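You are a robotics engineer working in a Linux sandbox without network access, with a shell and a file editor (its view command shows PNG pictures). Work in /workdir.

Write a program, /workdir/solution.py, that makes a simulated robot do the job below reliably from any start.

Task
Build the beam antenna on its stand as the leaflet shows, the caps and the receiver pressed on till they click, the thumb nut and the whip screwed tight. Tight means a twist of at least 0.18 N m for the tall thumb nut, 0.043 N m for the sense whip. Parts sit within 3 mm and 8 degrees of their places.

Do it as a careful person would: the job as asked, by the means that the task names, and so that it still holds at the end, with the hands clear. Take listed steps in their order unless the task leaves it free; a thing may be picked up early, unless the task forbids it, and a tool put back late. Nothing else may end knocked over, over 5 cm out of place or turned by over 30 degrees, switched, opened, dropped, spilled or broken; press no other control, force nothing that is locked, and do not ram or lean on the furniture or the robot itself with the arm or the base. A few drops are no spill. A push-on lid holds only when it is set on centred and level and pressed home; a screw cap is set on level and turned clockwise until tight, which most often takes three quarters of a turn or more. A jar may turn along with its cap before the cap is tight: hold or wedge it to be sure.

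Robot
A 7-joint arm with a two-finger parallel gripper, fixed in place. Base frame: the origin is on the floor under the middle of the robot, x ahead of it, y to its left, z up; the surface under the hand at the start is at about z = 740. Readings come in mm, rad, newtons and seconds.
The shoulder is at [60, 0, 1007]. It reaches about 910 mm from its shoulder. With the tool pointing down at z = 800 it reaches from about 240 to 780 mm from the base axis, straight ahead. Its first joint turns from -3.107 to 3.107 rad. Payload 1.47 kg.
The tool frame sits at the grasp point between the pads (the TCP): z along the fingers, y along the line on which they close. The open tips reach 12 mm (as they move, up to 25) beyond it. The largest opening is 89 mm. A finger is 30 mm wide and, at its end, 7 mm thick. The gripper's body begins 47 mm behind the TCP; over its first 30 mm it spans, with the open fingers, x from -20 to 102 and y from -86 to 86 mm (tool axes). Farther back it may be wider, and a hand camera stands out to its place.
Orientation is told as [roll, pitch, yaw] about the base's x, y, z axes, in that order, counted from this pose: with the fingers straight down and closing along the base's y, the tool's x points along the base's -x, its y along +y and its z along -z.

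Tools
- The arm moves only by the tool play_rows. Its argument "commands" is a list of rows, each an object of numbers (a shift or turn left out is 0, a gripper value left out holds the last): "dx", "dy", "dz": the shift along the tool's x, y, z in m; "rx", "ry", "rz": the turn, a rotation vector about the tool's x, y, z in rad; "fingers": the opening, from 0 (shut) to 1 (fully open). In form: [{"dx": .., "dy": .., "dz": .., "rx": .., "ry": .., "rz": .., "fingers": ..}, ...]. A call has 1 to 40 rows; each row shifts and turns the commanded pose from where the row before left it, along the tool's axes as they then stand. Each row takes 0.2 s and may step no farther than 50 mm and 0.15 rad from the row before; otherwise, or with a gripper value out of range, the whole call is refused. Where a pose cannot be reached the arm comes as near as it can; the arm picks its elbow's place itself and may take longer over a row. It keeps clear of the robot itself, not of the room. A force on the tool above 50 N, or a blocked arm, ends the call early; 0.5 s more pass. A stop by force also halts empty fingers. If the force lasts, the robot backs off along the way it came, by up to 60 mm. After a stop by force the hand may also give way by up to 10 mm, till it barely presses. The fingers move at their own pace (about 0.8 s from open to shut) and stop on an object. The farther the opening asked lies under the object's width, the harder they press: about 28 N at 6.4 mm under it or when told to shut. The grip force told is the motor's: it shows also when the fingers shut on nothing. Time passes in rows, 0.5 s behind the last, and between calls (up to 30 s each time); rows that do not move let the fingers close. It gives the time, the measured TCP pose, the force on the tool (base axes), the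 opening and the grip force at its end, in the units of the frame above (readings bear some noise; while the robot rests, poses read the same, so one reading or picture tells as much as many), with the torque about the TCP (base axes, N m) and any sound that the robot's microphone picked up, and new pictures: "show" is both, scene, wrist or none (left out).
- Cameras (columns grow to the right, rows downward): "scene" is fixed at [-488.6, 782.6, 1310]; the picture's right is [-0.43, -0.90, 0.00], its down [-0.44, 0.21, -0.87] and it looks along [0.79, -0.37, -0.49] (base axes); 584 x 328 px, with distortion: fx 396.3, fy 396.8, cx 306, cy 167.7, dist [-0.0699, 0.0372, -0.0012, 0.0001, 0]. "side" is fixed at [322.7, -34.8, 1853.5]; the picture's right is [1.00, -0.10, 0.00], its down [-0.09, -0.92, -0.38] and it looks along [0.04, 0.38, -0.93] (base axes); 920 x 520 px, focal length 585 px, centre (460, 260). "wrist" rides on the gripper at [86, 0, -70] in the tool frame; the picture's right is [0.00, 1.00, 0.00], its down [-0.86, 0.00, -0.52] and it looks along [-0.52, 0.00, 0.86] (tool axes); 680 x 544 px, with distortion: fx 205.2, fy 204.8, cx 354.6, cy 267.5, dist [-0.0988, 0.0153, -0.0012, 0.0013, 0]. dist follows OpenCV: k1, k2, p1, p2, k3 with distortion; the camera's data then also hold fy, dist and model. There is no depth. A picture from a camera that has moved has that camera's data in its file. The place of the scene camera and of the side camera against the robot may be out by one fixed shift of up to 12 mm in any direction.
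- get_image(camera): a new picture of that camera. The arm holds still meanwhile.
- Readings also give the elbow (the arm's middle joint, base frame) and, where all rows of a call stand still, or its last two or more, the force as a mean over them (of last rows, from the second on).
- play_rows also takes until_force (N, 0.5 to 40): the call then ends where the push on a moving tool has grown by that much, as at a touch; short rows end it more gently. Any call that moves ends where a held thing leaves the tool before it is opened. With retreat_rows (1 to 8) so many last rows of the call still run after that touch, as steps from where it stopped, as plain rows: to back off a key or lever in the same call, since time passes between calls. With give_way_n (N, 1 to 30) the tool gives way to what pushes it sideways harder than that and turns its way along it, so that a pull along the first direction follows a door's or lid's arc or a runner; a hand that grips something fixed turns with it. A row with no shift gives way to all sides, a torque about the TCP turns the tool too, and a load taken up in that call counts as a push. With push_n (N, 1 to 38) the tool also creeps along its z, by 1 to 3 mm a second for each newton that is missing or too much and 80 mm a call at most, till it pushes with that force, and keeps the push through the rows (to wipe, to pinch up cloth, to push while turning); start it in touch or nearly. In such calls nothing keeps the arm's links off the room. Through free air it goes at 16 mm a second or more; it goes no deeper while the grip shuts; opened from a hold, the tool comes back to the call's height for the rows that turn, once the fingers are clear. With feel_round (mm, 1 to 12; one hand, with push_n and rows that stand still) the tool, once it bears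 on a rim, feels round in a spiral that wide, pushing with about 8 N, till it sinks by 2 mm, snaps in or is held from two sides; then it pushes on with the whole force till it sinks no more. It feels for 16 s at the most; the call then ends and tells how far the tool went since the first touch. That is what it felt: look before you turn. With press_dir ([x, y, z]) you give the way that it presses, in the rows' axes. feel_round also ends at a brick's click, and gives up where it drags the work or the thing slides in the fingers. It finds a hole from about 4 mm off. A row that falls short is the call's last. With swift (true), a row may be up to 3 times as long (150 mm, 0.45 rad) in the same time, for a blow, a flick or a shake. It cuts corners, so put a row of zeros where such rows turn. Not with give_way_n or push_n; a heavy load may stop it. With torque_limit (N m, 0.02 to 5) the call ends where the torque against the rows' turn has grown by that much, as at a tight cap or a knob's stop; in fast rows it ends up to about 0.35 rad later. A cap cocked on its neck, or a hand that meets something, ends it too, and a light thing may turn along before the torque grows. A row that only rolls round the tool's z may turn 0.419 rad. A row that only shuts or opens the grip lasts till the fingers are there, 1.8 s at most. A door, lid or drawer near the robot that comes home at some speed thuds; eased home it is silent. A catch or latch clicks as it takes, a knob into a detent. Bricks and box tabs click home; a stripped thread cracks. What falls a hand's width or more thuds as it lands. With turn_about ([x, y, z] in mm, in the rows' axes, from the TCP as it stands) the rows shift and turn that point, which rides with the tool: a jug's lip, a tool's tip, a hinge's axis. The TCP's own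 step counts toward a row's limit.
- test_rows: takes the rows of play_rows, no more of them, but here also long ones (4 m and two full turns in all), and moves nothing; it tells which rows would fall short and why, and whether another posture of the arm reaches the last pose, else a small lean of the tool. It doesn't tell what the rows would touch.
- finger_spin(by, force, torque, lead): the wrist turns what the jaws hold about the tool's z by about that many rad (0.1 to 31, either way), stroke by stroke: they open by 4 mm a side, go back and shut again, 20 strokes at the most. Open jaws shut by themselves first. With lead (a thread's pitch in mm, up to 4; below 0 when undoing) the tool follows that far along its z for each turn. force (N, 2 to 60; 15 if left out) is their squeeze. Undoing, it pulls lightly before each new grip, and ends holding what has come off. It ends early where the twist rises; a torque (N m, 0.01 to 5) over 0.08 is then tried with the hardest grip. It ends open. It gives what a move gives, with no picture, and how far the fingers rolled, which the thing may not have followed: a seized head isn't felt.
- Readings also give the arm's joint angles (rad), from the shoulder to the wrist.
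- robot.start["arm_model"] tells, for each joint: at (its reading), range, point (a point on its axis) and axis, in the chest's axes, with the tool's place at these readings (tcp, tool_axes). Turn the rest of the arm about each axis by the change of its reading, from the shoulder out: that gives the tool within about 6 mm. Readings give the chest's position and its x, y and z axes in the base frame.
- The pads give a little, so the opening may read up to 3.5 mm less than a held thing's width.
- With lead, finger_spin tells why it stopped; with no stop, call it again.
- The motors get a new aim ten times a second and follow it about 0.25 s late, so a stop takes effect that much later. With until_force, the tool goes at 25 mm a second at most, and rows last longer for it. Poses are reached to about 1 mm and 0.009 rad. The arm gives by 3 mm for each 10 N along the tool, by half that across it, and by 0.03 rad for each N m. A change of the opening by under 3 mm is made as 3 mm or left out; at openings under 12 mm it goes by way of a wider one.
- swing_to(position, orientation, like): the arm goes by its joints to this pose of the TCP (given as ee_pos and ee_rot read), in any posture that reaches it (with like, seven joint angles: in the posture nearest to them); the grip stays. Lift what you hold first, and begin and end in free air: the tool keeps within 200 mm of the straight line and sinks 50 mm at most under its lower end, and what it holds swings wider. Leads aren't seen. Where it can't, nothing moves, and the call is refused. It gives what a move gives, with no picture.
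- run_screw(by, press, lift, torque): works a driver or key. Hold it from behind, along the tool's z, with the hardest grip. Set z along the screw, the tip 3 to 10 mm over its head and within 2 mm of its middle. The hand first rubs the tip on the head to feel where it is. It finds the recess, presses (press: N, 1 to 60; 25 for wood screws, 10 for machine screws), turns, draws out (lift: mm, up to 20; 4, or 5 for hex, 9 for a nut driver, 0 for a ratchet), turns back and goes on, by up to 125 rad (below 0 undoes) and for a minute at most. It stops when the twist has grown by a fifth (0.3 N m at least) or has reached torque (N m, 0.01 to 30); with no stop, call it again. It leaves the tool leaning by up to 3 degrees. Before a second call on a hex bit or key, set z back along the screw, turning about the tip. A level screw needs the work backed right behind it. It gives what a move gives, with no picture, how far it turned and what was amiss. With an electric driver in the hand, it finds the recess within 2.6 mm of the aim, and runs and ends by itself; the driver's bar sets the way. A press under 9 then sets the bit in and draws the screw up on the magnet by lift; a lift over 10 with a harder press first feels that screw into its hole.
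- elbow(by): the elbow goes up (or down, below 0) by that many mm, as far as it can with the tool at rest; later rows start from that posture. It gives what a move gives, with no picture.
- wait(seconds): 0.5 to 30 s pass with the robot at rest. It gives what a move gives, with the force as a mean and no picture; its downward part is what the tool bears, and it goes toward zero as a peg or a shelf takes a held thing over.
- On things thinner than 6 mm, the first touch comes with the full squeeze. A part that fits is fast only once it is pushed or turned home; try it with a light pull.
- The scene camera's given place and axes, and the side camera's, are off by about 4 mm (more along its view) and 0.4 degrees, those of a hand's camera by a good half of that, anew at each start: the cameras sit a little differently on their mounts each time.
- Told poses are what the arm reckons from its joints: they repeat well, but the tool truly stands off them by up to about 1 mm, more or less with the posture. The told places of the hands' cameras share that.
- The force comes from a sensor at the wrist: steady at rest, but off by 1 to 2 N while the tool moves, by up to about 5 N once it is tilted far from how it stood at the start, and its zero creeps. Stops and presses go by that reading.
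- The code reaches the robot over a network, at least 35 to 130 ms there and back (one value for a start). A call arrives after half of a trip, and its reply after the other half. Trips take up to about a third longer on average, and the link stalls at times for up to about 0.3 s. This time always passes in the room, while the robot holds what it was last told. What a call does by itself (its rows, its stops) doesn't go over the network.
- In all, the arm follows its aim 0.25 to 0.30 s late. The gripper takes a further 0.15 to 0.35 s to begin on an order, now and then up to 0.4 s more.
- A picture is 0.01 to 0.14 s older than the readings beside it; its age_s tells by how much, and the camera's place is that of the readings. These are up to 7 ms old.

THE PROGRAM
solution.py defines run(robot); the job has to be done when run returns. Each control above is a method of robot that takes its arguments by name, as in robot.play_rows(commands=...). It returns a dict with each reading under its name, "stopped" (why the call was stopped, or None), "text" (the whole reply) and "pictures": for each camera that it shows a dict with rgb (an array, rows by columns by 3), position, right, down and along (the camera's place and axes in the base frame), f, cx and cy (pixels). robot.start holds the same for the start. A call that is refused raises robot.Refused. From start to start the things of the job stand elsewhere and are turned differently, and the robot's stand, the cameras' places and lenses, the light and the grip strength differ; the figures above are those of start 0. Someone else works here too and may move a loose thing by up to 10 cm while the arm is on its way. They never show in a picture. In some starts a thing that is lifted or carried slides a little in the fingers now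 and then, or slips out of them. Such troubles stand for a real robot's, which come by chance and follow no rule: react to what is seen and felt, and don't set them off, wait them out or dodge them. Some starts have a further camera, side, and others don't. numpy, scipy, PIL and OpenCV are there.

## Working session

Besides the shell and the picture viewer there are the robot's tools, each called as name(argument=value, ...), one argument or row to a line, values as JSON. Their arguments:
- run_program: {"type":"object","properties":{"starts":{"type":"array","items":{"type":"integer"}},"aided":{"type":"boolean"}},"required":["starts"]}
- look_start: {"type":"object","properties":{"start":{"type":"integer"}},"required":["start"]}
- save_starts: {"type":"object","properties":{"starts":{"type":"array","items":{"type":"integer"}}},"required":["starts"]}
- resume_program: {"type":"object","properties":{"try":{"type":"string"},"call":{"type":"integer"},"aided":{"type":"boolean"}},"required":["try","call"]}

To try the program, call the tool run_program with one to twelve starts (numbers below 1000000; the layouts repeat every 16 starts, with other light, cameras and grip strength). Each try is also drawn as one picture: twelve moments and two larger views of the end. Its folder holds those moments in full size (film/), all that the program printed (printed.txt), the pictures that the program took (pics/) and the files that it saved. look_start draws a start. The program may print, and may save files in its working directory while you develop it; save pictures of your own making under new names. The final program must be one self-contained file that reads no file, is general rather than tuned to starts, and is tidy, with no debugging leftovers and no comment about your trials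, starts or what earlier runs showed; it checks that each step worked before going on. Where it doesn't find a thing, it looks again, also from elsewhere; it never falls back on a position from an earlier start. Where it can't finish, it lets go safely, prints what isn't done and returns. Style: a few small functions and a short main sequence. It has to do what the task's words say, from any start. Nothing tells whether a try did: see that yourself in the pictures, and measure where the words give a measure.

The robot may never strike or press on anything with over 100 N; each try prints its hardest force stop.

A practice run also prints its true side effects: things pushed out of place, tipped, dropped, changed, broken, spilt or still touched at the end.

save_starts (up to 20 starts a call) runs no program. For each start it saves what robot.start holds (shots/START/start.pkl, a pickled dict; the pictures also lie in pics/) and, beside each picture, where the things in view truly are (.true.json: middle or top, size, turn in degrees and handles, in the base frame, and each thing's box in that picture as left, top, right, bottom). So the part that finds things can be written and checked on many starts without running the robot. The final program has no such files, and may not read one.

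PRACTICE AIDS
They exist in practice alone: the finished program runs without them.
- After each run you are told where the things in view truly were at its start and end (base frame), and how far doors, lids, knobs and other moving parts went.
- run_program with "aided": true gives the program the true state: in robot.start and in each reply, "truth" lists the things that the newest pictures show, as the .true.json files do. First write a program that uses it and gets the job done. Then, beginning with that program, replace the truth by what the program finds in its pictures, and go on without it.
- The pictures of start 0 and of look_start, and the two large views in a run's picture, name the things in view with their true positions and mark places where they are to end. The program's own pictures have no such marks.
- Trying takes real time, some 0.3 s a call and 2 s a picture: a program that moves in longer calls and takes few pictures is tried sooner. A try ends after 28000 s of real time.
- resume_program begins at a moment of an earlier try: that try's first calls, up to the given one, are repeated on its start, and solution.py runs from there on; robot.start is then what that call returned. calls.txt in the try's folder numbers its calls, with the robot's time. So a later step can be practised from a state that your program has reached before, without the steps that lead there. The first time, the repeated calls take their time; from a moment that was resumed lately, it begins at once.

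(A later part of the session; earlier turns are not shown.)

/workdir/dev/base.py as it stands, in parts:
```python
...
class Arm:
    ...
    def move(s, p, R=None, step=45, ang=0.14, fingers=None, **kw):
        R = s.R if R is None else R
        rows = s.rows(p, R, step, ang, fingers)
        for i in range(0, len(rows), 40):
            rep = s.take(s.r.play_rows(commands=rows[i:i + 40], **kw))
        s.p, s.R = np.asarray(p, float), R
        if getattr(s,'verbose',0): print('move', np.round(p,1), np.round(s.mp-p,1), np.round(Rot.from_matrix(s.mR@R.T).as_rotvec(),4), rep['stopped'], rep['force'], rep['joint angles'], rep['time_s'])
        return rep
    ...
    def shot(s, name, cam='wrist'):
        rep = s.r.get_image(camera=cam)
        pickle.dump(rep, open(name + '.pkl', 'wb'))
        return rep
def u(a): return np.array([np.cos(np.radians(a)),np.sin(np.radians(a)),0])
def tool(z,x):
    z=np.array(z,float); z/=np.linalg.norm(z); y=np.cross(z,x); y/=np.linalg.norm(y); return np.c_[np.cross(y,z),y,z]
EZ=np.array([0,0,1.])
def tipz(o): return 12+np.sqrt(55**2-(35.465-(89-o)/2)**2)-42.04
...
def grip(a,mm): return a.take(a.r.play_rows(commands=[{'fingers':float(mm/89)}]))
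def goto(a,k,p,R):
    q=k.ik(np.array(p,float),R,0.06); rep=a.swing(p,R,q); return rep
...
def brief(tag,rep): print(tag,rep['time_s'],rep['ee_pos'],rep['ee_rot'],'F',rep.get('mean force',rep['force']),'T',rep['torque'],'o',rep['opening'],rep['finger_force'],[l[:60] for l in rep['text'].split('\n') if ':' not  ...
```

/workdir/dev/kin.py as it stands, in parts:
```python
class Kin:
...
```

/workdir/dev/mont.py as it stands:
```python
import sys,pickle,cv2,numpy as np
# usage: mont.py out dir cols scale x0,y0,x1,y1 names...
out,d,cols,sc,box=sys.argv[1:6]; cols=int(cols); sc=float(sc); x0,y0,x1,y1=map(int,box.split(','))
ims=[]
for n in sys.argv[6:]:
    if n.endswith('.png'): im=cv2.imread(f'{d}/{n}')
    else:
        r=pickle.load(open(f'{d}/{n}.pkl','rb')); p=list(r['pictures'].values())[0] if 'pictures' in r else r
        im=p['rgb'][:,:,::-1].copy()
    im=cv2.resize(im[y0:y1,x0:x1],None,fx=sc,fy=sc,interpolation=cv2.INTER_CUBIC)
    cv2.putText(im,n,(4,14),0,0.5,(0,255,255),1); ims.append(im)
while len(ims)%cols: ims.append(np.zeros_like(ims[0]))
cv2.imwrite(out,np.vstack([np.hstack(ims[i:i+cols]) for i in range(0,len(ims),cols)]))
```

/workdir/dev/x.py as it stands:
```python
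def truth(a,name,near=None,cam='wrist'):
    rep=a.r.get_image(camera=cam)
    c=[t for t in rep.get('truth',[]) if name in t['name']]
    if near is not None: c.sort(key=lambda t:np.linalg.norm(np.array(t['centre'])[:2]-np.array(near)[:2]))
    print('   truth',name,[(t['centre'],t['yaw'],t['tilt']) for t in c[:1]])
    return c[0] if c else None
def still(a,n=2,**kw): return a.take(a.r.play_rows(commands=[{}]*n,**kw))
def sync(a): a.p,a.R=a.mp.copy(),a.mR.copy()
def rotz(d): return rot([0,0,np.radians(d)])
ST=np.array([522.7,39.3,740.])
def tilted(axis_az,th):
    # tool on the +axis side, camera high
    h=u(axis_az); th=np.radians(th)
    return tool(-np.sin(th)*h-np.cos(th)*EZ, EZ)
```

resume_program(
  try="013_start1",
  call=77,
  aided=true,
)

```text
start 1: the program ran to its end; ended at 313 s after 31 calls; force stops 0; side effects: none; picture: runs/015_start1/film.png
truly, at the start (base frame, mm): antenna boom middle [343.0, 107.0, 759.0], turned -91.0 degrees; blue antenna element middle [508.0, -281.0, 747.0], turned -180.0 degrees; red antenna element middle [277.0, -250.0, 747.0], turned 170.0 degrees; orange antenna element middle [388.0, -24.0, 747.0], turned -1.0 degrees; yellow antenna element middle [593.0, -312.0, 747.0], turned -140.0 degrees; green antenna element middle [549.0, -103.0, 747.0], turned -63.0 degrees; purple antenna element middle [390.0, -250.0, 747.0], turned -18.0 degrees; tall thumb nut middle [423.0, 131.0, 751.0], turned -83.0 degrees; push cap middle [516.0, 228.0, 747.0], turned 87.0 degrees; push cap middle [285.0, 91.0, 747.0], turned -78.0 degrees; push cap middle [390.0, 280.0, 747.0], turned -149.0 degrees; push cap middle [525.0, 296.0, 747.0], turned 83.0 degrees; push cap middle [448.0, 282.0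, 747.0], turned -142.0 degrees; push cap middle [726.0, 323.0, 747.0], turned -9.0 degrees; signal receiver middle [483.0, 519.0, 756.0], turned 52.0 degrees; sense whip middle [303.0, 363.0, 747.0], turned 159.0 degrees
truly, at the end (base frame, mm): antenna boom middle [523.0, 56.0, 809.0], turned -90.0 degrees; blue antenna element middle [508.0, -281.0, 747.0], turned -180.0 degrees; red antenna element middle [277.0, -250.0, 747.0], turned 170.0 degrees; orange antenna element middle [522.0, 84.0, 813.0], turned 90.0 degrees; yellow antenna element middle [593.0, -312.0, 747.0], turned -140.0 degrees; green antenna element middle [549.0, -103.0, 747.0], turned -63.0 degrees; purple antenna element middle [390.0, -250.0, 747.0], turned -18.0 degrees; tall thumb nut middle [523.0, 40.0, 823.0], turned -132.0 degrees; push cap middle [516.0, 228.0, 747.0], turned 87.0 degrees; push cap middle [285.0, 91.0, 747.0], turned -78.0 degrees; push cap middle [522.0, 84.0, 828.0], turned -179.0 degrees; push cap middle [525.0, 296.0, 747.0], turned 83.0 degrees; push cap middle [471.0, 361.0, 747.0], turned -144.0 degrees; push cap middle [726.0, 323.0, 747.0], turned -9.0 degrees; signal receiver middle [483.0, 519.0, 756.0], turned 52.0 degrees; sense whip middle [303.0, 363.0, 747.0], turned 159.0 degrees
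2 899. ] [ 0.1 -0.6 -0.2] [-0.002   0.0035 -0.    ] None [0.0, -0.3, 0.2] [0.614, 0.112, 0.012, 2.114, 0.0, 0.922, 0.103] 284.4
   truth cap [([390.0, 280.0, 747.0], -149.0, 0)]
down 289.1 [390.5, 279.7, 769.5] [0.0, -0.002, -2.62] F [-0.4, -0.3, 0.0] T [0.05, -0.06, 0.0] o 35.6 0.0 []
grip 290.7 [390.5, 279.6, 769.4] [0.0, 0.0, -2.62] F [-0.32, -0.23, -0.03] T [0.06, -0.04, 0.0] o 16.1 28.0 []
lift 292.6 [390.1, 279.7, 889.4] [0.0, -0.002, -2.62] F [-0.1, -0.4, -0.2] T [0.07, -0.02, -0.01] o 16.1 28.0 []
   truth cap [([390.0, 280.0, 868.0], -149.0, 0)]
down 297.5 [523.1, 83.8, 850.6] [-0.002, -0.002, -3.14] F [-0.5, 0.0, 0.4] T [0.03, 0.02, -0.01] o 16.1 27.8 ['stopped in row 6: the force on the tool changed by as much a']
   truth cap [([523.0, 84.0, 829.0], -179.0, 0)]
press 298.5 [523.1, 83.9, 850.5] [-0.002, -0.002, -3.14] F [-1.0, -0.2, 2.1] T [0.04, 0.01, -0.01] o 16.1 28.4 []
press 299.4 [523.1, 83.9, 850.5] [-0.002, -0.002, -3.138] F [-0.6, 0.0, 2.5] T [0.02, 0.0, -0.01] o 16.1 27.7 []
press 300.2 [523.1, 83.9, 850.4] [-0.002, -0.002, -3.14] F [-1.5, -0.1, 4.4] T [0.0, 0.03, -0.01] o 16.1 27.9 []
press 301.1 [523.2, 84.0, 850.4] [-0.002, -0.002, -3.14] F [-2.5, -0.7, 6.3] T [0.05, 0.06, -0.01] o 16.1 27.8 []
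press 302.0 [523.2, 84.0, 850.4] [-0.002, -0.002, -3.14] F [-2.6, -0.7, 6.4] T [0.06, 0.04, -0.01] o 16.1 27.8 []
press 302.9 [523.3, 84.0, 850.3] [-0.002, -0.002, -3.14] F [-3.5, -0.7, 8.1] T [0.02, 0.08, -0.01] o 16.1 27.7 []
press 303.8 [523.3, 84.1, 850.2] [-0.002, -0.002, -3.14] F [-4.4, -1.0, 10.0] T [0.03, 0.11, -0.01] o 16.1 28.4 ['heard: snap']
press 304.6 [522.8, 84.0, 849.4] [-0.004, -0.004, -3.138] F [-5.0, 0.3, 10.3] T [0.04, 0.13, -0.02] o 16.1 27.6 []
press 305.5 [522.8, 84.0, 849.4] [-0.004, -0.004, -3.138] F [-5.3, 0.0, 10.6] T [0.09, 0.1, -0.02] o 16.1 27.5 []
press 306.4 [522.8, 84.0, 849.4] [-0.004, -0.002, -3.138] F [-6.2, 0.1, 12.6] T [0.03, 0.14, -0.02] o 16.1 27.9 []
press 307.3 [522.9, 84.0, 849.4] [-0.004, -0.004, -3.138] F [-6.3, -0.1, 12.4] T [0.07, 0.12, -0.02] o 16.1 27.5 []
press 308.1 [522.9, 84.0, 849.4] [-0.004, -0.004, -3.138] F [-7.1, -0.3, 14.5] T [0.06, 0.18, -0.02] o 16.1 27.7 []
press 309.0 [522.9, 84.0, 849.4] [-0.004, -0.002, -3.138] F [-8.3, -0.4, 16.8] T [0.05, 0.18, -0.02] o 16.1 28.5 []
press 309.9 [522.9, 84.0, 849.3] [-0.004, -0.002, -3.138] F [-9.5, -0.5, 18.6] T [0.03, 0.17, -0.01] o 16.1 27.7 []
   truth cap [([523.0, 84.0, 828.0], -179.0, 0)]
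   truth cap [([522.0, 84.0, 828.0], -179.0, 0)]
```

```bash
cd /workdir && cut -c1-200 runs/015_start1/printed.txt | head -14; ls runs/003_start1 runs/002* runs/001* | head -70 | tr '\n' ' '
```

```text
swing [448.  281.2 899. ] [ 0.1 -0.6 -0.2] [-0.002   0.0035 -0.    ] None [0.0, -0.3, 0.2] [0.614, 0.112, 0.012, 2.114, 0.0, 0.922, 0.103] 284.4
   truth cap [([390.0, 280.0, 747.0], -149.0, 0)]
down 289.1 [390.5, 279.7, 769.5] [0.0, -0.002, -2.62] F [-0.4, -0.3, 0.0] T [0.05, -0.06, 0.0] o 35.6 0.0 []
grip 290.7 [390.5, 279.6, 769.4] [0.0, 0.0, -2.62] F [-0.32, -0.23, -0.03] T [0.06, -0.04, 0.0] o 16.1 28.0 []
lift 292.6 [390.1, 279.7, 889.4] [0.0, -0.002, -2.62] F [-0.1, -0.4, -0.2] T [0.07, -0.02, -0.01] o 16.1 28.0 []
   truth cap [([390.0, 280.0, 868.0], -149.0, 0)]
down 297.5 [523.1, 83.8, 850.6] [-0.002, -0.002, -3.14] F [-0.5, 0.0, 0.4] T [0.03, 0.02, -0.01] o 16.1 27.8 ['stopped in row 6: the force on the tool changed by as much a']
   truth cap [([523.0, 84.0, 829.0], -179.0, 0)]
press 298.5 [523.1, 83.9, 850.5] [-0.002, -0.002, -3.14] F [-1.0, -0.2, 2.1] T [0.04, 0.01, -0.01] o 16.1 28.4 []
press 299.4 [523.1, 83.9, 850.5] [-0.002, -0.002, -3.138] F [-0.6, 0.0, 2.5] T [0.02, 0.0, -0.01] o 16.1 27.7 []
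press 300.2 [523.1, 83.9, 850.4] [-0.002, -0.002, -3.14] F [-1.5, -0.1, 4.4] T [0.0, 0.03, -0.01] o 16.1 27.9 []
press 301.1 [523.2, 84.0, 850.4] [-0.002, -0.002, -3.14] F [-2.5, -0.7, 6.3] T [0.05, 0.06, -0.01] o 16.1 27.8 []
press 302.0 [523.2, 84.0, 850.4] [-0.002, -0.002, -3.14] F [-2.6, -0.7, 6.4] T [0.06, 0.04, -0.01] o 16.1 27.8 []
press 302.9 [523.3, 84.0, 850.3] [-0.002, -0.002, -3.14] F [-3.5, -0.7, 8.1] T [0.02, 0.08, -0.01] o 16.1 27.7 []
runs/002_start14: pics  runs/003_start1: boom0.pkl boom1.pkl boom2.pkl boom3.pkl boom4.pkl calls.txt el0.pkl film film.png jig0.pkl nut0.pkl ov0.pkl ov1.pkl pics printed.txt rec0.pkl solution.py st0.pkl st1.pkl whip0.pkl ls: cannot access 'runs/001*': No such file or directory
```

```bash
cd /workdir
cat > dev/e11.py <<'E'
def run(robot):
    a = Arm(robot); k = Kin(robot.start)
    R=tool(-EZ,u(-18+90)); g=np.r_[389.8,-250,740+3+25]
    grip(a,40); goto(a,k,g+[0,0,130],R); a.move(g+[0,0,15],R); a.move(g,R,step=5,until_force=5); brief('grip',grip(a,0))
    brief('lift',a.move(g+[0,0,120],R,step=20))
    R=tool(-EZ,u(0)); g=ST+176*u(-90)+[0,0,66+28]
    a.move(g+[0,0,54],R); a.move(g+[0,0,26],R)
    brief('down',a.move(g-[0,0,3],R,step=3,until_force=3)); truth(a,'purple'); sync(a)
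    grip(a,36); a.move(a.p+[0,0,70],R)
    R=tool(-EZ,u(30)); g=np.array([471,361,740+4+25])
    grip(a,36); goto(a,k,g+[0,0,130],R); a.move(g+[0,0,20],R)
    a.move(g,R,step=5,until_force=5); brief('grip',grip(a,0))
    brief('lift',a.move(g+[0,0,150],R,step=20))
    R=tool(-EZ,u(0)); g=ST+176*u(-90)+[0,0,80+29]
    a.move(g+[0,0,60],R); a.move(g+[0,0,14],R)
    brief('down',a.move(g-[0,0,3],R,step=3,until_force=3)); truth(a,'cap',g); sync(a)
    for i in range(14):
        a.move(a.p-[0,0,0.7],R); rep=a.rep; brief('press',rep)
        if 'snap' in rep['text']: break
    truth(a,'boom'); a.move(g,R); grip(a,30); a.move(a.p+[0,0,50],R); truth(a,'cap',g);truth(a,'boom')
E
cat dev/base.py dev/kin.py dev/x.py dev/e11.py > solution.py; tail -1 runs/015_start1/calls.txt
```

```text
108 312.9 s get_image
```

resume_program(
  try="015_start1",
  call=108,
  aided=true,
)

```text
start 1: the program ran to its end; ended at 366 s after 42 calls; force stops 0; side effects: none; picture: runs/016_start1/film.png
truly, at the start (base frame, mm): antenna boom middle [343.0, 107.0, 759.0], turned -91.0 degrees; blue antenna element middle [508.0, -281.0, 747.0], turned -180.0 degrees; red antenna element middle [277.0, -250.0, 747.0], turned 170.0 degrees; orange antenna element middle [388.0, -24.0, 747.0], turned -1.0 degrees; yellow antenna element middle [593.0, -312.0, 747.0], turned -140.0 degrees; green antenna element middle [549.0, -103.0, 747.0], turned -63.0 degrees; purple antenna element middle [390.0, -250.0, 747.0], turned -18.0 degrees; tall thumb nut middle [423.0, 131.0, 751.0], turned -83.0 degrees; push cap middle [516.0, 228.0, 747.0], turned 87.0 degrees; push cap middle [285.0, 91.0, 747.0], turned -78.0 degrees; push cap middle [390.0, 280.0, 747.0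], turned -149.0 degrees; push cap middle [525.0, 296.0, 747.0], turned 83.0 degrees; push cap middle [448.0, 282.0, 747.0], turned -142.0 degrees; push cap middle [726.0, 323.0, 747.0], turned -9.0 degrees; signal receiver middle [483.0, 519.0, 756.0], turned 52.0 degrees; sense whip middle [303.0, 363.0, 747.0], turned 159.0 degrees
truly, at the end (base frame, mm): antenna boom middle [522.0, 56.0, 809.0], turned -90.0 degrees; blue antenna element middle [508.0, -281.0, 747.0], turned -180.0 degrees; red antenna element middle [277.0, -250.0, 747.0], turned 170.0 degrees; orange antenna element middle [522.0, 84.0, 813.0], turned 90.0 degrees; yellow antenna element middle [593.0, -312.0, 747.0], turned -140.0 degrees; green antenna element middle [549.0, -103.0, 747.0], turned -63.0 degrees; purple antenna element middle [523.0, -136.0, 813.0], turned -90.0 degrees; tall thumb nut middle [523.0, 40.0, 823.0], turned -132.0 degrees; push cap middle [516.0, 228.0, 747.0], turned 87.0 degrees; push cap middle [285.0, 91.0, 747.0], turned -78.0 degrees; push cap middle [522.0, 84.0, 828.0], turned -179.0 degrees; push cap middle [525.0, 296.0, 747.0], turned 83.0 degrees; push cap middle [523.0, -136.0, 829.0], turned -173.0 degrees; push cap middle [726.0, 323.0, 747.0], turned -9.0 degrees; signal receiver middle [483.0, 519.0, 756.0], turned 52.0 degrees; sense whip middle [303.0, 363.0, 747.0], turned 159.0 degrees
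37] F [-0.1, 0.0, -0.1] T [0.09, 0.02, -0.01] o 22.0 28.6 ['stopped in row 7: the force on the tool changed by as much a']
   truth purple [([523.0, -137.0, 825.0], -90.0, 0)]
swing [471 361 899] [ 0.8 -1.   0.3] [-0.002   0.0035  0.004 ] None [-0.2, -0.4, 0.1] [0.719, 0.321, 0.0, 1.827, 0.0, 0.997, 0.192] 335.5
grip 340.5 [471.3, 361.0, 769.0] [0.002, -0.004, -2.614] F [-0.19, 0.07, 0.1] T [-0.01, -0.04, 0.0] o 16.1 27.7 []
lift 342.8 [471.2, 360.6, 920.0] [0.002, -0.004, -2.614] F [0.1, -0.1, -0.1] T [0.02, 0.01, -0.01] o 16.1 27.5 []
down 349.0 [522.7, -136.2, 850.4] [0.003, 0.002, -3.141] F [-0.4, 0.0, 0.7] T [0.01, -0.03, -0.01] o 16.1 27.9 ['stopped in row 6: the force on the tool changed by as much a']
   truth cap [([523.0, -136.0, 829.0], -174.0, 0)]
press 350.1 [523.0, -136.3, 850.3] [-0.005, 0.0, -3.142] F [-0.7, -0.2, 2.2] T [0.05, -0.06, -0.01] o 16.1 27.8 []
press 350.9 [522.9, -136.3, 850.3] [-0.005, 0.0, -3.142] F [-0.4, -0.5, 2.7] T [0.07, -0.07, 0.0] o 16.1 27.6 []
press 351.8 [523.0, -136.3, 850.2] [-0.005, 0.0, -3.142] F [-1.4, -0.1, 4.6] T [0.08, -0.02, -0.01] o 16.1 28.5 []
press 352.6 [523.0, -136.3, 850.2] [-0.005, 0.0, -3.142] F [-2.7, -0.1, 6.5] T [0.13, -0.04, 0.0] o 16.1 27.7 []
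press 353.5 [523.1, -136.3, 850.1] [-0.005, 0.0, -3.142] F [-2.4, 0.1, 6.5] T [0.1, -0.01, 0.0] o 16.1 27.6 []
press 354.4 [523.0, -136.6, 849.5] [-0.005, 0.0, -3.142] F [-2.9, -0.2, 7.7] T [0.11, 0.02, 0.0] o 16.1 28.1 []
press 355.3 [523.1, -136.9, 849.1] [-0.005, 0.0, -3.142] F [-3.0, 0.0, 7.8] T [0.09, 0.02, 0.0] o 16.1 27.4 []
press 356.1 [523.2, -137.2, 848.5] [-0.005, 0.0, 3.141] F [-2.6, -0.9, 8.0] T [0.07, 0.02, 0.0] o 16.1 27.8 []
press 357.0 [523.2, -137.6, 848.0] [-0.003, 0.002, 3.14] F [-3.0, -1.2, 8.5] T [0.03, 0.02, -0.01] o 16.1 27.9 []
press 357.9 [523.3, -137.9, 847.3] [-0.003, 0.002, 3.14] F [-2.5, -1.4, 8.3] T [0.08, 0.08, -0.01] o 16.1 28.5 []
press 358.8 [523.3, -137.8, 847.3] [-0.003, 0.002, 3.14] F [-2.4, -1.4, 8.3] T [0.08, 0.07, -0.01] o 16.1 28.2 []
press 359.6 [523.4, -138.3, 846.4] [-0.003, 0.002, 3.14] F [-2.8, -1.6, 8.5] T [0.09, 0.05, 0.0] o 16.1 27.6 []
press 360.5 [523.5, -138.5, 845.9] [-0.002, 0.003, 3.14] F [-2.5, -2.3, 8.9] T [0.07, 0.06, -0.01] o 16.1 28.4 []
press 361.4 [523.7, -138.6, 845.5] [-0.002, 0.003, 3.14] F [-2.4, -2.4, 9.1] T [0.07, 0.06, 0.0] o 16.1 27.8 []
   truth boom [([522.0, 54.0, 811.0], -90.0, 2)]
   truth cap [([523.0, -136.0, 829.0], -173.0, 0)]
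   truth boom [([522.0, 56.0, 809.0], -90.0, 0)]
```

```bash
cd /workdir && grep -n . runs/016_start1/calls.txt | sed -n 126,132p; cat > dev/e12.py <<'E'
def run(robot):
    a = Arm(robot); k = Kin(robot.start)
    R=tool(-EZ,u(0)); g=ST+176*u(-90)+[0,0,80+29]; a.R=a.mR
    for i in range(16):
        a.move(a.p+[-0.25,0.4,-0.7]); rep=a.rep; brief('press',rep)
    truth(a,'boom'); a.move(g,R); grip(a,30); a.move(a.p+[0,0,50],R); truth(a,'cap',g);truth(a,'boom')
E
cat dev/base.py dev/kin.py dev/x.py dev/e12.py > solution.py
```

```text
126:126 342.8 s play_rows
127:127 346.0 s play_rows
128:128 347.1 s play_rows
129:129 349.0 s play_rows
130:130 349.2 s get_image
131:131 350.1 s play_rows
132:132 350.9 s play_rows
```

resume_program(
  try="016_start1",
  call=129,
  aided=true,
)

```text
start 1: the program ran to its end; ended at 367 s after 22 calls; force stops 0; side effects: none; picture: runs/017_start1/film.png
truly, at the start (base frame, mm): antenna boom middle [343.0, 107.0, 759.0], turned -91.0 degrees; blue antenna element middle [508.0, -281.0, 747.0], turned -180.0 degrees; red antenna element middle [277.0, -250.0, 747.0], turned 170.0 degrees; orange antenna element middle [388.0, -24.0, 747.0], turned -1.0 degrees; yellow antenna element middle [593.0, -312.0, 747.0], turned -140.0 degrees; green antenna element middle [549.0, -103.0, 747.0], turned -63.0 degrees; purple antenna element middle [390.0, -250.0, 747.0], turned -18.0 degrees; tall thumb nut middle [423.0, 131.0, 751.0], turned -83.0 degrees; push cap middle [516.0, 228.0, 747.0], turned 87.0 degrees; push cap middle [285.0, 91.0, 747.0], turned -78.0 degrees; push cap middle [390.0, 280.0, 747.0], turned -149.0 degrees; push cap middle [525.0, 296.0, 747.0], turned 83.0 degrees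; push cap middle [448.0, 282.0, 747.0], turned -142.0 degrees; push cap middle [726.0, 323.0, 747.0], turned -9.0 degrees; signal receiver middle [483.0, 519.0, 756.0], turned 52.0 degrees; sense whip middle [303.0, 363.0, 747.0], turned 159.0 degrees
truly, at the end (base frame, mm): antenna boom middle [523.0, 56.0, 809.0], turned -90.0 degrees; blue antenna element middle [508.0, -281.0, 747.0], turned -180.0 degrees; red antenna element middle [277.0, -250.0, 747.0], turned 170.0 degrees; orange antenna element middle [522.0, 84.0, 813.0], turned 90.0 degrees; yellow antenna element middle [593.0, -312.0, 747.0], turned -140.0 degrees; green antenna element middle [549.0, -103.0, 747.0], turned -63.0 degrees; purple antenna element middle [523.0, -136.0, 813.0], turned -91.0 degrees; tall thumb nut middle [523.0, 40.0, 823.0], turned -132.0 degrees; push cap middle [516.0, 228.0, 747.0], turned 87.0 degrees; push cap middle [285.0, 91.0, 747.0], turned -78.0 degrees; push cap middle [523.0, 84.0, 828.0], turned -179.0 degrees; push cap middle [525.0, 296.0, 747.0], turned 83.0 degrees; push cap middle [523.0, -136.0, 828.0], turned -174.0 degrees; push cap middle [726.0, 323.0, 747.0], turned -9.0 degrees; signal receiver middle [483.0, 519.0, 756.0], turned 52.0 degrees; sense whip middle [303.0, 363.0, 747.0], turned 159.0 degrees
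press 349.9 [522.8, -136.0, 850.3] [0.004, 0.002, -3.142] F [-0.6, 0.1, 2.4] T [0.03, -0.01, -0.01] o 16.1 28.0 []
press 350.8 [522.8, -136.0, 850.3] [0.004, 0.002, -3.142] F [-0.4, 0.1, 2.4] T [0.02, -0.03, 0.0] o 16.1 28.0 []
press 351.6 [522.5, -135.9, 850.3] [0.005, 0.005, -3.142] F [0.4, -0.6, 4.1] T [0.01, -0.02, -0.01] o 16.1 28.1 []
press 352.5 [522.4, -135.8, 850.2] [0.005, 0.007, -3.141] F [-0.1, -0.3, 5.5] T [0.0, -0.01, -0.01] o 16.1 28.0 []
press 353.4 [522.4, -135.7, 850.2] [0.005, 0.007, -3.141] F [0.2, -0.6, 5.3] T [0.04, 0.04, -0.01] o 16.1 28.3 []
press 354.2 [522.6, -135.5, 850.2] [0.005, 0.007, 3.141] F [0.0, -1.6, 6.6] T [0.03, 0.03, -0.01] o 16.1 27.9 []
press 355.1 [522.6, -135.4, 850.0] [0.005, 0.009, 3.14] F [-0.7, -1.5, 8.4] T [-0.02, 0.05, -0.01] o 16.1 28.4 []
press 356.0 [522.6, -135.3, 850.1] [0.007, 0.009, 3.14] F [-0.6, -2.8, 8.5] T [-0.01, 0.0, -0.01] o 16.1 28.0 []
press 356.9 [522.5, -135.3, 850.0] [0.007, 0.012, 3.14] F [0.5, -2.7, 9.2] T [-0.01, -0.01, -0.01] o 16.1 27.0 []
press 357.7 [522.4, -135.8, 849.4] [0.007, 0.012, 3.14] F [0.5, -3.1, 9.8] T [-0.02, 0.0, 0.0] o 16.1 28.0 []
press 358.6 [522.3, -135.8, 849.2] [0.009, 0.012, 3.14] F [1.7, -4.2, 9.0] T [-0.02, -0.01, -0.01] o 16.1 28.0 ['heard: snap']
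press 359.5 [522.3, -135.8, 849.1] [0.011, 0.012, 3.138] F [1.5, -5.3, 10.2] T [-0.05, -0.02, 0.01] o 16.1 28.2 []
press 360.3 [522.2, -136.0, 848.9] [0.011, 0.014, 3.138] F [1.0, -5.9, 11.7] T [0.03, -0.01, 0.0] o 16.1 27.7 []
press 361.2 [522.2, -135.8, 849.0] [0.011, 0.014, 3.138] F [1.1, -6.4, 12.1] T [-0.05, -0.02, 0.01] o 16.1 28.2 []
press 362.1 [522.1, -136.0, 848.7] [0.01, 0.016, 3.137] F [0.9, -7.0, 12.7] T [-0.02, -0.02, 0.01] o 16.1 28.5 []
press 362.9 [522.0, -136.0, 848.7] [0.012, 0.016, 3.137] F [1.0, -7.8, 13.5] T [-0.05, -0.05, 0.0] o 16.1 27.5 []
   truth boom [([523.0, 56.0, 809.0], -90.0, 0)]
   truth cap [([523.0, -136.0, 828.0], -174.0, 0)]
   truth boom [([523.0, 56.0, 809.0], -90.0, 0)]
```

```bash
cd /workdir
cat > dev/e13.py <<'E'
def run(robot):
    a = Arm(robot); k = Kin(robot.start)
    ez=u(-37.9); ex=u(52.1); Ro=np.c_[ex,np.cross(ez,ex),ez]; o=np.array([471,527.9,756.]); print(Ro)
    R=tilted(-37.9,55); c=o+14*ez; g=c-R@[-6,0,tipz(44)-8]
    grip(a,62); goto(a,k,g+[0,0,150],R); a.move(g+[0,0,30],R); truth(a,'receiver')
    brief('down',a.move(g,R,step=5,until_force=4)); brief('grip',grip(a,0)); truth(a,'receiver')
    rel_o=R.T@(o-a.mp); rel=R.T@Ro
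    brief('lift',a.move(a.p+[0,0,150],R,step=20)); truth(a,'receiver')
    Rg=np.c_[u(-90),u(0),EZ]; R2=Rg@rel.T; g2=ST-204*u(-90)+[0,0,76]-R2@rel_o
    goto(a,k,g2+[0,0,70],R2); a.move(g2+[0,0,12],R2); truth(a,'receiver'); a.shot('rec_held')
    brief('set',a.move(g2-[0,0,4],R2,step=3,until_force=3)); print(g2); truth(a,'receiver'); a.shot('rec_set')
E
cat dev/base.py dev/kin.py dev/x.py dev/e13.py > solution.py; tail -1 runs/017_start1/calls.txt
```

```text
151 366.8 s get_image
```

resume_program(
  try="017_start1",
  call=151,
  aided=true,
)

```text
start 1: the program ran to its end; ended at 388 s after 16 calls; force stops 0; side effects: ya receiver is still touched; picture: runs/018_start1/film.png
truly, at the start (base frame, mm): antenna boom middle [343.0, 107.0, 759.0], turned -91.0 degrees; blue antenna element middle [508.0, -281.0, 747.0], turned -180.0 degrees; red antenna element middle [277.0, -250.0, 747.0], turned 170.0 degrees; orange antenna element middle [388.0, -24.0, 747.0], turned -1.0 degrees; yellow antenna element middle [593.0, -312.0, 747.0], turned -140.0 degrees; green antenna element middle [549.0, -103.0, 747.0], turned -63.0 degrees; purple antenna element middle [390.0, -250.0, 747.0], turned -18.0 degrees; tall thumb nut middle [423.0, 131.0, 751.0], turned -83.0 degrees; push cap middle [516.0, 228.0, 747.0], turned 87.0 degrees; push cap middle [285.0, 91.0, 747.0], turned -78.0 degrees; push cap middle [390.0, 280.0, 747.0], turned -149.0 degrees; push cap middle [525.0, 296.0, 747.0], turned 83.0 degrees; push cap middle [448.0, 282.0, 747.0], turned -142.0 degrees; push cap middle [726.0, 323.0, 747.0], turned -9.0 degrees; signal receiver middle [483.0, 519.0, 756.0], turned 52.0 degrees; sense whip middle [303.0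, 363.0, 747.0], turned 159.0 degrees
truly, at the end (base frame, mm): antenna boom middle [523.0, 56.0, 809.0], turned -90.0 degrees; blue antenna element middle [508.0, -281.0, 747.0], turned -180.0 degrees; red antenna element middle [277.0, -250.0, 747.0], turned 170.0 degrees; orange antenna element middle [522.0, 84.0, 813.0], turned 90.0 degrees; green antenna element middle [549.0, -103.0, 747.0], turned -63.0 degrees; purple antenna element middle [522.0, -136.0, 813.0], turned -91.0 degrees; tall thumb nut middle [523.0, 40.0, 823.0], turned -132.0 degrees; push cap middle [516.0, 228.0, 747.0], turned 87.0 degrees; push cap middle [285.0, 91.0, 747.0], turned -78.0 degrees; push cap middle [523.0, 84.0, 828.0], turned -179.0 degrees; push cap middle [525.0, 296.0, 747.0], turned 83.0 degrees; push cap middle [523.0, -136.0, 828.0], turned -174.0 degrees; push cap middle [726.0, 323.0, 747.0], turned -9.0 degrees; signal receiver middle [523.0, 244.0, 835.0], turned -90.0 degrees; sense whip middle [303.0, 363.0, 747.0], turned 159.0 degrees; receiver holder middle [553.0, 395.0, 747.0], turned -90.0 degrees
[[ 0.6142852  -0.          0.78908408]
 [ 0.78908408  0.         -0.6142852 ]
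 [ 0.          1.          0.        ]]
swing [489.3 513.7 919.8] [ 0.4 -0.9  0.2] [-0.0021 -0.0008 -0.0019] None [-0.7, -0.1, 0.2] [0.552, 1.077, 0.058, 0.757, 0.845, 1.665, -1.965] 371.8
   truth receiver [([483.0, 519.0, 756.0], 52.0, 90)]
down 375.9 [489.5, 513.6, 770.9] [-0.002, 0.958, -0.665] F [-0.4, -0.1, 0.2] T [-0.01, -0.04, -0.09] o 62.0 0.0 []
grip 377.9 [489.4, 514.1, 770.2] [-0.002, 0.958, -0.665] F [-0.49, -0.55, 0.28] T [0.04, -0.04, -0.14] o 44.0 27.7 []
   truth receiver [([483.0, 519.0, 756.0], 52.0, 90)]
lift 380.3 [489.2, 513.0, 920.6] [-0.003, 0.958, -0.667] F [-0.6, -0.7, -0.6] T [0.07, -0.03, -0.17] o 44.0 27.4 []
   truth receiver [([483.0, 518.0, 907.0], 52.0, 90)]
swing [536.9 242.9 909. ] [-0.3  0.1  0.3] [ 0.0016 -0.0039  0.0024] None [-0.5, -0.7, -0.8] [0.36, 0.813, 0.014, 1.031, 0.208, 1.866, 0.372] 384.8
   truth receiver [([523.0, 243.0, 843.0], -90.0, 0)]
set 388.0 [536.7, 243.5, 843.4] [0.0, -0.609, -3.138] F [-0.4, 0.0, -0.1] T [0.05, -0.07, -0.08] o 44.0 27.4 ['stopped in row 5: the force on the tool changed by as much a']
[536.9        242.88651269 838.99628292]
   truth receiver [([523.0, 244.0, 835.0], -90.0, 0)]
```

```bash
cd /workdir && python3 dev/mont.py /tmp/v.png runs/018_start1 2 2.5 160,100,560,420 rec_held rec_set; cat > dev/e14.py <<'E'
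def run(robot):
    a = Arm(robot); k = Kin(robot.start); p0=a.p.copy()
    for i in range(28):
        f=np.array(a.rep['force']); want=max(0,(f[2]-3.5)*1.3)
        d=np.array([np.clip(0.08*(f[0]+0.5),-.4,.4),np.clip(-0.12*(want-f[1]-0.3),-.8,.4),-0.7 if f[1]>want-2 else 0])
        rep=a.move(a.p+d); brief('press',rep)
        if 'heard' in rep['text'] or f[2]>25: break
    truth(a,'receiver'); truth(a,'boom')
E
cat dev/base.py dev/kin.py dev/x.py dev/e14.py > solution.py; tail -1 runs/018_start1/calls.txt
```

```text
167 388.3 s get_image
```

View /tmp/v.png

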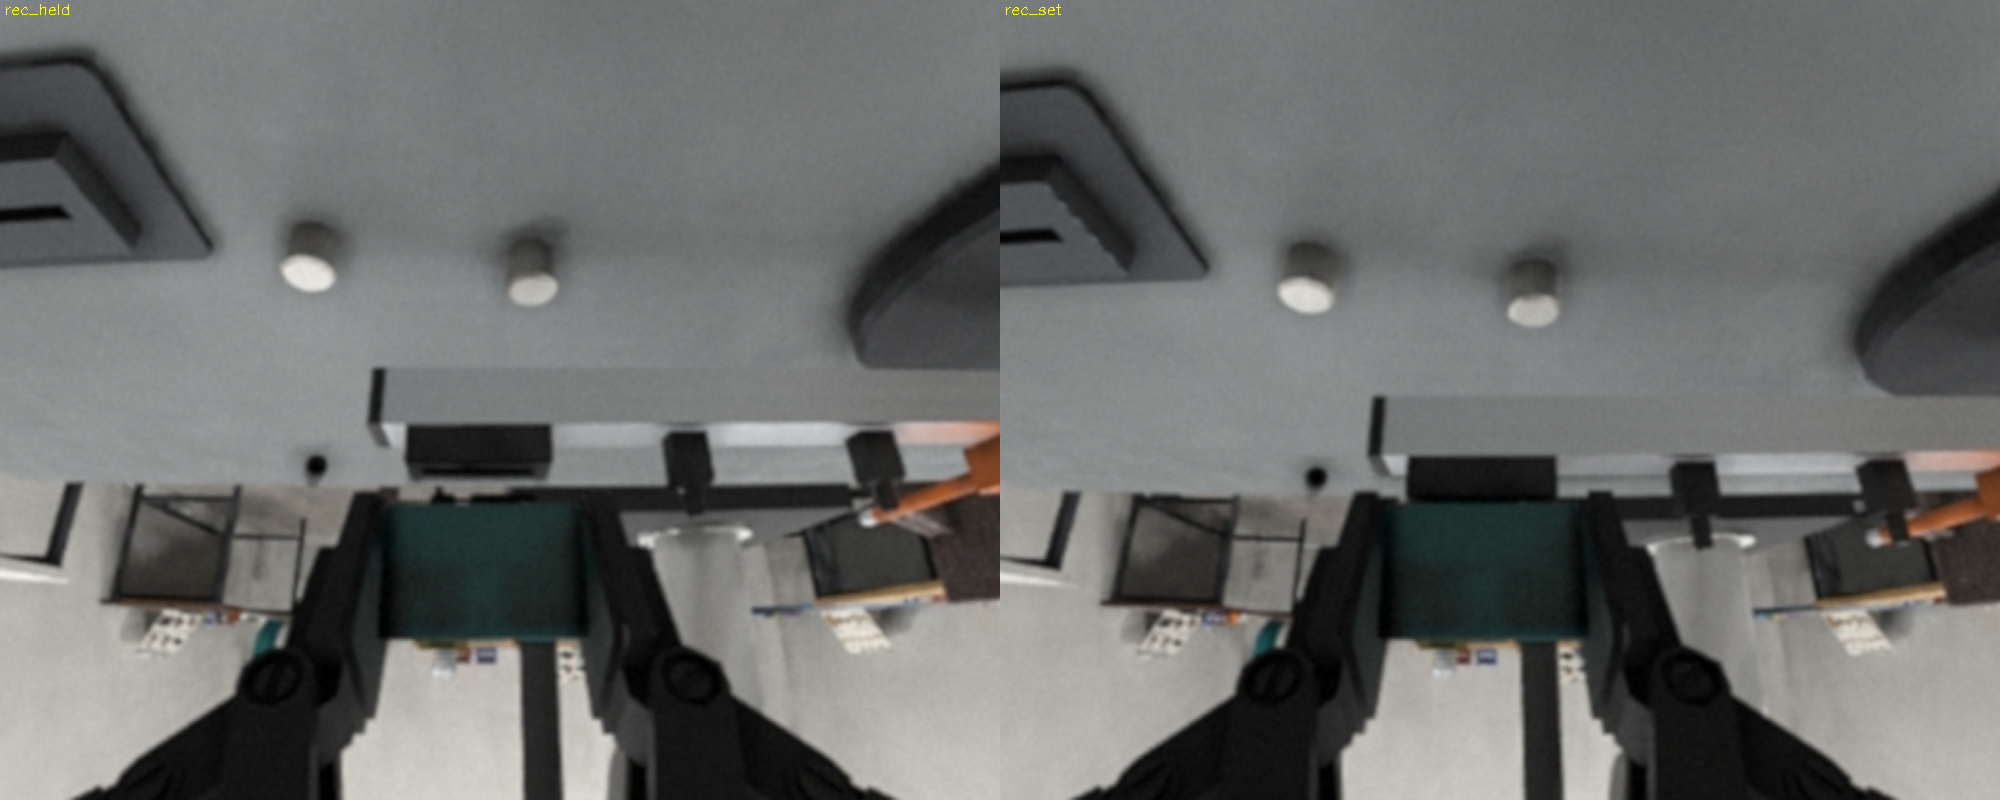

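resume_program(
  try="018_start1",
  call=167,
  aided=true,
)

```text
start 1: the program ran to its end; ended at 413 s after 30 calls; force stops 0; side effects: ya receiver is still touched; picture: runs/019_start1/film.png
truly, at the start (base frame, mm): antenna boom middle [343.0, 107.0, 759.0], turned -91.0 degrees; blue antenna element middle [508.0, -281.0, 747.0], turned -180.0 degrees; red antenna element middle [277.0, -250.0, 747.0], turned 170.0 degrees; orange antenna element middle [388.0, -24.0, 747.0], turned -1.0 degrees; yellow antenna element middle [593.0, -312.0, 747.0], turned -140.0 degrees; green antenna element middle [549.0, -103.0, 747.0], turned -63.0 degrees; purple antenna element middle [390.0, -250.0, 747.0], turned -18.0 degrees; tall thumb nut middle [423.0, 131.0, 751.0], turned -83.0 degrees; push cap middle [516.0, 228.0, 747.0], turned 87.0 degrees; push cap middle [285.0, 91.0, 747.0], turned -78.0 degrees; push cap middle [390.0, 280.0, 747.0], turned -149.0 degrees; push cap middle [525.0, 296.0, 747.0], turned 83.0 degrees; push cap middle [448.0, 282.0, 747.0], turned -142.0 degrees; push cap middle [726.0, 323.0, 747.0], turned -9.0 degrees; signal receiver middle [483.0, 519.0, 756.0], turned 52.0 degrees; sense whip middle [303.0, 363.0, 747.0], turned 159.0 degrees
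truly, at the end (base frame, mm): antenna boom middle [523.0, 56.0, 809.0], turned -90.0 degrees; blue antenna element middle [508.0, -281.0, 747.0], turned -180.0 degrees; red antenna element middle [277.0, -250.0, 747.0], turned 170.0 degrees; orange antenna element middle [522.0, 84.0, 813.0], turned 90.0 degrees; green antenna element middle [549.0, -103.0, 747.0], turned -63.0 degrees; purple antenna element middle [522.0, -136.0, 814.0], turned -91.0 degrees; tall thumb nut middle [523.0, 40.0, 824.0], turned -132.0 degrees; push cap middle [516.0, 228.0, 747.0], turned 87.0 degrees; push cap middle [285.0, 91.0, 747.0], turned -78.0 degrees; push cap middle [523.0, 84.0, 828.0], turned -179.0 degrees; push cap middle [525.0, 296.0, 747.0], turned 83.0 degrees; push cap middle [522.0, -136.0, 829.0], turned -174.0 degrees; push cap middle [726.0, 323.0, 747.0], turned -9.0 degrees; signal receiver middle [523.0, 244.0, 831.0], turned -90.0 degrees; sense whip middle [303.0, 363.0, 747.0], turned 159.0 degrees; receiver holder middle [553.0, 395.0, 747.0], turned -90.0 degrees
ss 395.3 [536.9, 243.6, 840.8] [0.0, -0.613, -3.138] F [-1.5, -0.4, 5.1] T [-0.02, 0.06, -0.06] o 44.0 27.7 []
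press 396.2 [536.9, 243.6, 840.9] [-0.002, -0.613, -3.136] F [-1.3, 0.8, 3.0] T [0.04, 0.03, -0.09] o 44.0 27.8 []
press 397.0 [536.8, 243.5, 840.9] [-0.003, -0.609, -3.136] F [0.2, 1.8, 3.9] T [0.02, -0.04, -0.07] o 44.0 27.3 []
press 397.9 [536.9, 243.6, 840.7] [-0.002, -0.613, -3.136] F [-2.3, 0.4, 6.5] T [0.02, 0.03, -0.1] o 44.0 28.1 []
press 398.8 [536.9, 243.5, 840.8] [-0.003, -0.611, -3.136] F [-0.4, 1.0, 6.0] T [0.05, 0.02, -0.1] o 44.0 28.0 []
press 399.7 [536.9, 243.5, 840.8] [-0.003, -0.611, -3.136] F [-0.4, 0.8, 6.0] T [0.07, 0.03, -0.11] o 44.0 28.0 []
press 400.6 [536.8, 243.5, 840.8] [-0.003, -0.611, -3.136] F [-0.4, 1.0, 6.0] T [0.05, 0.04, -0.1] o 44.0 27.2 []
press 401.6 [536.8, 243.5, 840.9] [-0.005, -0.611, -3.135] F [-0.5, 2.4, 5.6] T [0.07, 0.0, -0.11] o 44.0 27.6 []
press 402.4 [536.8, 243.5, 840.9] [-0.005, -0.611, -3.135] F [-0.2, 2.3, 5.7] T [0.08, 0.03, -0.12] o 44.0 27.8 []
press 403.3 [536.8, 243.5, 840.8] [-0.005, -0.611, -3.135] F [-0.7, 2.1, 7.0] T [0.06, 0.07, -0.13] o 44.0 27.4 []
press 404.2 [536.8, 243.5, 840.8] [-0.005, -0.611, -3.135] F [-1.0, 2.2, 7.3] T [0.05, 0.02, -0.11] o 44.0 27.8 []
press 405.1 [536.8, 243.5, 840.8] [-0.005, -0.611, -3.135] F [-0.6, 2.0, 7.2] T [0.08, 0.08, -0.13] o 44.0 27.6 []
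press 405.9 [536.8, 243.5, 840.8] [-0.005, -0.611, -3.135] F [-0.7, 2.3, 7.1] T [0.04, 0.07, -0.1] o 44.0 27.8 []
press 406.8 [536.8, 243.4, 840.8] [-0.007, -0.611, -3.133] F [-0.9, 3.1, 7.4] T [0.1, 0.09, -0.15] o 44.0 27.6 []
press 407.7 [536.7, 243.8, 840.7] [-0.007, -0.611, -3.133] F [-1.2, 3.1, 8.5] T [0.09, 0.1, -0.16] o 44.0 27.6 []
press 408.6 [536.7, 243.9, 840.7] [-0.007, -0.611, -3.133] F [-1.2, 3.2, 8.3] T [0.09, 0.1, -0.15] o 44.0 27.4 []
press 409.4 [536.7, 243.9, 840.7] [-0.007, -0.611, -3.133] F [-1.2, 3.2, 8.2] T [0.09, 0.1, -0.15] o 44.0 27.6 []
press 410.3 [536.6, 243.7, 840.9] [-0.011, -0.609, -3.131] F [0.3, 4.6, 8.6] T [0.13, 0.09, -0.16] o 44.0 27.7 []
press 411.2 [536.6, 243.7, 840.9] [-0.011, -0.609, -3.131] F [0.3, 5.0, 8.3] T [0.1, 0.09, -0.14] o 44.0 27.5 []
press 412.1 [536.6, 243.6, 840.9] [-0.011, -0.609, -3.131] F [0.2, 4.9, 8.4] T [0.11, 0.08, -0.14] o 44.0 27.4 []
press 412.9 [536.8, 243.9, 840.0] [-0.011, -0.611, -3.131] F [-1.3, 4.8, 9.2] T [0.1, 0.09, -0.16] o 44.0 27.5 []
   truth receiver [([523.0, 244.0, 831.0], -90.0, 1)]
   truth boom [([523.0, 56.0, 809.0], -90.0, 0)]
```

```bash
cd /workdir && head -8 runs/019_start1/printed.txt | cut -c1-150; cat > dev/e14.py <<'E'
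def run(robot):
    a = Arm(robot); k = Kin(robot.start); p0=a.p.copy()
    for i in range(22):
        f=np.array(a.rep['force']); want=max(0,(f[2]-4)*1.4)
        d=np.array([np.clip(0.1*(f[0]+0.5),-.4,.4),np.clip(-0.3*(want-f[1]-0.3),-1.5,.6),-0.7 if f[1]>want-3 else 0])
        rep=a.move(a.p+d); brief('press',rep)
        if 'heard' in rep['text'] or f[2]>25: break
    truth(a,'receiver'); truth(a,'boom')
E
cat dev/base.py dev/kin.py dev/x.py dev/e14.py > solution.py; tail -1 runs/019_start1/calls.txt
```

```text
press 389.2 [536.5, 243.7, 843.2] [0.0, -0.611, -3.138] F [-0.1, -0.3, -0.4] T [0.04, -0.01, -0.07] o 44.0 27.6 []
press 390.1 [536.7, 243.6, 842.5] [-0.004, -0.611, -3.136] F [-0.9, 1.8, 0.2] T [0.09, -0.03, -0.1] o 44.0 27.8 []
press 390.9 [536.8, 243.6, 841.2] [0.0, -0.611, -3.138] F [-0.9, 0.9, 0.2] T [0.07, -0.07, -0.09] o 44.0 27.3 []
press 391.8 [536.8, 243.6, 841.2] [0.0, -0.611, -3.138] F [-0.7, -0.2, -0.2] T [0.13, -0.07, -0.12] o 44.0 27.4 []
press 392.7 [536.8, 243.6, 840.9] [0.0, -0.611, -3.138] F [-0.6, -0.1, 2.0] T [0.03, 0.02, -0.08] o 44.0 27.0 []
press 393.5 [536.9, 243.6, 840.8] [0.0, -0.613, -3.138] F [-1.4, -0.6, 5.0] T [0.0, 0.08, -0.08] o 44.0 27.7 []
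press 394.4 [536.9, 243.6, 840.8] [0.0, -0.613, -3.138] F [-1.5, -0.6, 5.0] T [0.01, 0.06, -0.08] o 44.0 27.6 []
press 395.3 [536.9, 243.6, 840.8] [0.0, -0.613, -3.138] F [-1.5, -0.4, 5.1] T [-0.02, 0.06, -0.06] o 44.0 27.7 []
197 413.2 s get_image
```

resume_program(
  try="019_start1",
  call=197,
  aided=true,
)

```text
start 1: the program ran to its end; ended at 433 s after 24 calls; force stops 0; side effects: ya receiver is still touched; picture: runs/020_start1/film.png
truly, at the start (base frame, mm): antenna boom middle [343.0, 107.0, 759.0], turned -91.0 degrees; blue antenna element middle [508.0, -281.0, 747.0], turned -180.0 degrees; red antenna element middle [277.0, -250.0, 747.0], turned 170.0 degrees; orange antenna element middle [388.0, -24.0, 747.0], turned -1.0 degrees; yellow antenna element middle [593.0, -312.0, 747.0], turned -140.0 degrees; green antenna element middle [549.0, -103.0, 747.0], turned -63.0 degrees; purple antenna element middle [390.0, -250.0, 747.0], turned -18.0 degrees; tall thumb nut middle [423.0, 131.0, 751.0], turned -83.0 degrees; push cap middle [516.0, 228.0, 747.0], turned 87.0 degrees; push cap middle [285.0, 91.0, 747.0], turned -78.0 degrees; push cap middle [390.0, 280.0, 747.0], turned -149.0 degrees; push cap middle [525.0, 296.0, 747.0], turned 83.0 degrees; push cap middle [448.0, 282.0, 747.0], turned -142.0 degrees; push cap middle [726.0, 323.0, 747.0], turned -9.0 degrees; signal receiver middle [483.0, 519.0, 756.0], turned 52.0 degrees; sense whip middle [303.0, 363.0, 747.0], turned 159.0 degrees
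truly, at the end (base frame, mm): antenna boom middle [523.0, 61.0, 812.0], turned -90.0 degrees; blue antenna element middle [508.0, -281.0, 747.0], turned -180.0 degrees; red antenna element middle [277.0, -250.0, 747.0], turned 170.0 degrees; orange antenna element middle [522.0, 89.0, 813.0], turned 90.0 degrees; yellow antenna element middle [593.0, -312.0, 747.0], turned -140.0 degrees; green antenna element middle [549.0, -103.0, 747.0], turned -63.0 degrees; purple antenna element middle [522.0, -130.0, 832.0], turned -91.0 degrees; tall thumb nut middle [523.0, 47.0, 827.0], turned -132.0 degrees; push cap middle [516.0, 228.0, 747.0], turned 87.0 degrees; push cap middle [285.0, 91.0, 747.0], turned -78.0 degrees; push cap middle [523.0, 91.0, 828.0], turned -179.0 degrees; push cap middle [525.0, 296.0, 747.0], turned 83.0 degrees; push cap middle [522.0, -128.0, 847.0], turned -174.0 degrees; push cap middle [726.0, 323.0, 747.0], turned -9.0 degrees; signal receiver middle [523.0, 249.0, 819.0], turned -90.0 degrees; sense whip middle [303.0, 363.0, 747.0], turned 159.0 degrees
, -0.609, -3.127] F [0.1, 7.6, 10.2] T [0.13, 0.2, -0.18] o 44.0 27.5 []
press 415.9 [536.7, 244.0, 839.0] [-0.016, -0.609, -3.127] F [-0.2, 7.7, 10.5] T [0.13, 0.12, -0.18] o 44.0 27.7 []
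press 416.8 [536.7, 244.1, 838.9] [-0.016, -0.609, -3.127] F [-0.4, 7.5, 10.4] T [0.15, 0.11, -0.19] o 44.0 27.5 []
press 417.6 [536.5, 244.8, 837.9] [-0.017, -0.609, -3.126] F [-0.7, 8.8, 11.1] T [0.18, 0.12, -0.22] o 44.0 28.1 []
press 418.5 [536.5, 244.8, 837.8] [-0.017, -0.609, -3.126] F [-0.4, 8.9, 11.0] T [0.18, 0.16, -0.21] o 44.0 28.3 []
press 419.4 [536.6, 244.8, 837.1] [-0.019, -0.611, -3.124] F [-1.1, 10.2, 11.7] T [0.15, 0.11, -0.2] o 44.0 27.6 []
press 420.2 [536.6, 245.0, 836.6] [-0.021, -0.607, -3.124] F [0.8, 10.2, 11.5] T [0.22, 0.16, -0.23] o 44.0 27.9 []
press 421.2 [536.6, 245.3, 835.6] [-0.019, -0.611, -3.124] F [-0.3, 10.2, 11.7] T [0.22, 0.18, -0.25] o 44.0 27.5 []
press 422.1 [536.5, 245.3, 835.2] [-0.022, -0.607, -3.122] F [0.6, 10.9, 12.4] T [0.25, 0.16, -0.26] o 44.0 27.5 []
press 422.9 [536.5, 245.7, 835.0] [-0.023, -0.609, -3.122] F [0.6, 11.1, 12.4] T [0.24, 0.15, -0.25] o 44.0 28.1 []
press 423.8 [536.4, 246.3, 833.5] [-0.021, -0.611, -3.124] F [-0.6, 11.5, 12.1] T [0.17, 0.24, -0.27] o 44.0 27.7 []
press 424.7 [536.4, 246.2, 833.6] [-0.02, -0.609, -3.122] F [0.7, 12.6, 12.9] T [0.15, 0.23, -0.24] o 44.0 27.7 []
press 425.5 [536.7, 246.7, 832.5] [-0.019, -0.611, -3.124] F [-1.1, 12.4, 13.2] T [0.13, 0.23, -0.29] o 44.0 27.5 []
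press 426.4 [536.8, 246.6, 832.6] [-0.019, -0.611, -3.124] F [-1.2, 12.3, 13.2] T [0.13, 0.22, -0.29] o 44.0 27.8 []
press 427.3 [536.4, 246.9, 832.1] [-0.019, -0.609, -3.124] F [0.4, 12.9, 13.2] T [0.12, 0.22, -0.27] o 44.0 27.2 []
press 428.1 [536.4, 246.9, 831.9] [-0.021, -0.611, -3.122] F [0.2, 13.8, 13.7] T [0.13, 0.24, -0.28] o 44.0 27.7 []
press 429.0 [536.5, 247.3, 830.5] [-0.021, -0.611, -3.122] F [0.1, 13.9, 13.5] T [0.15, 0.21, -0.29] o 44.0 27.3 []
press 429.9 [536.6, 247.8, 829.3] [-0.021, -0.611, -3.124] F [-1.5, 13.5, 13.3] T [0.11, 0.23, -0.31] o 44.0 27.6 []
press 430.8 [536.5, 247.9, 829.0] [-0.021, -0.611, -3.122] F [0.1, 13.9, 13.2] T [0.13, 0.24, -0.3] o 44.0 27.7 []
press 431.6 [536.6, 248.2, 828.3] [-0.021, -0.611, -3.124] F [-1.6, 13.2, 13.2] T [0.14, 0.22, -0.33] o 44.0 28.0 []
press 432.5 [536.6, 248.3, 827.9] [-0.021, -0.611, -3.122] F [0.3, 14.0, 12.8] T [0.12, 0.27, -0.29] o 44.0 27.7 []
   truth receiver [([523.0, 249.0, 819.0], -90.0, 1)]
   truth boom [([523.0, 61.0, 812.0], -90.0, 5)]
```

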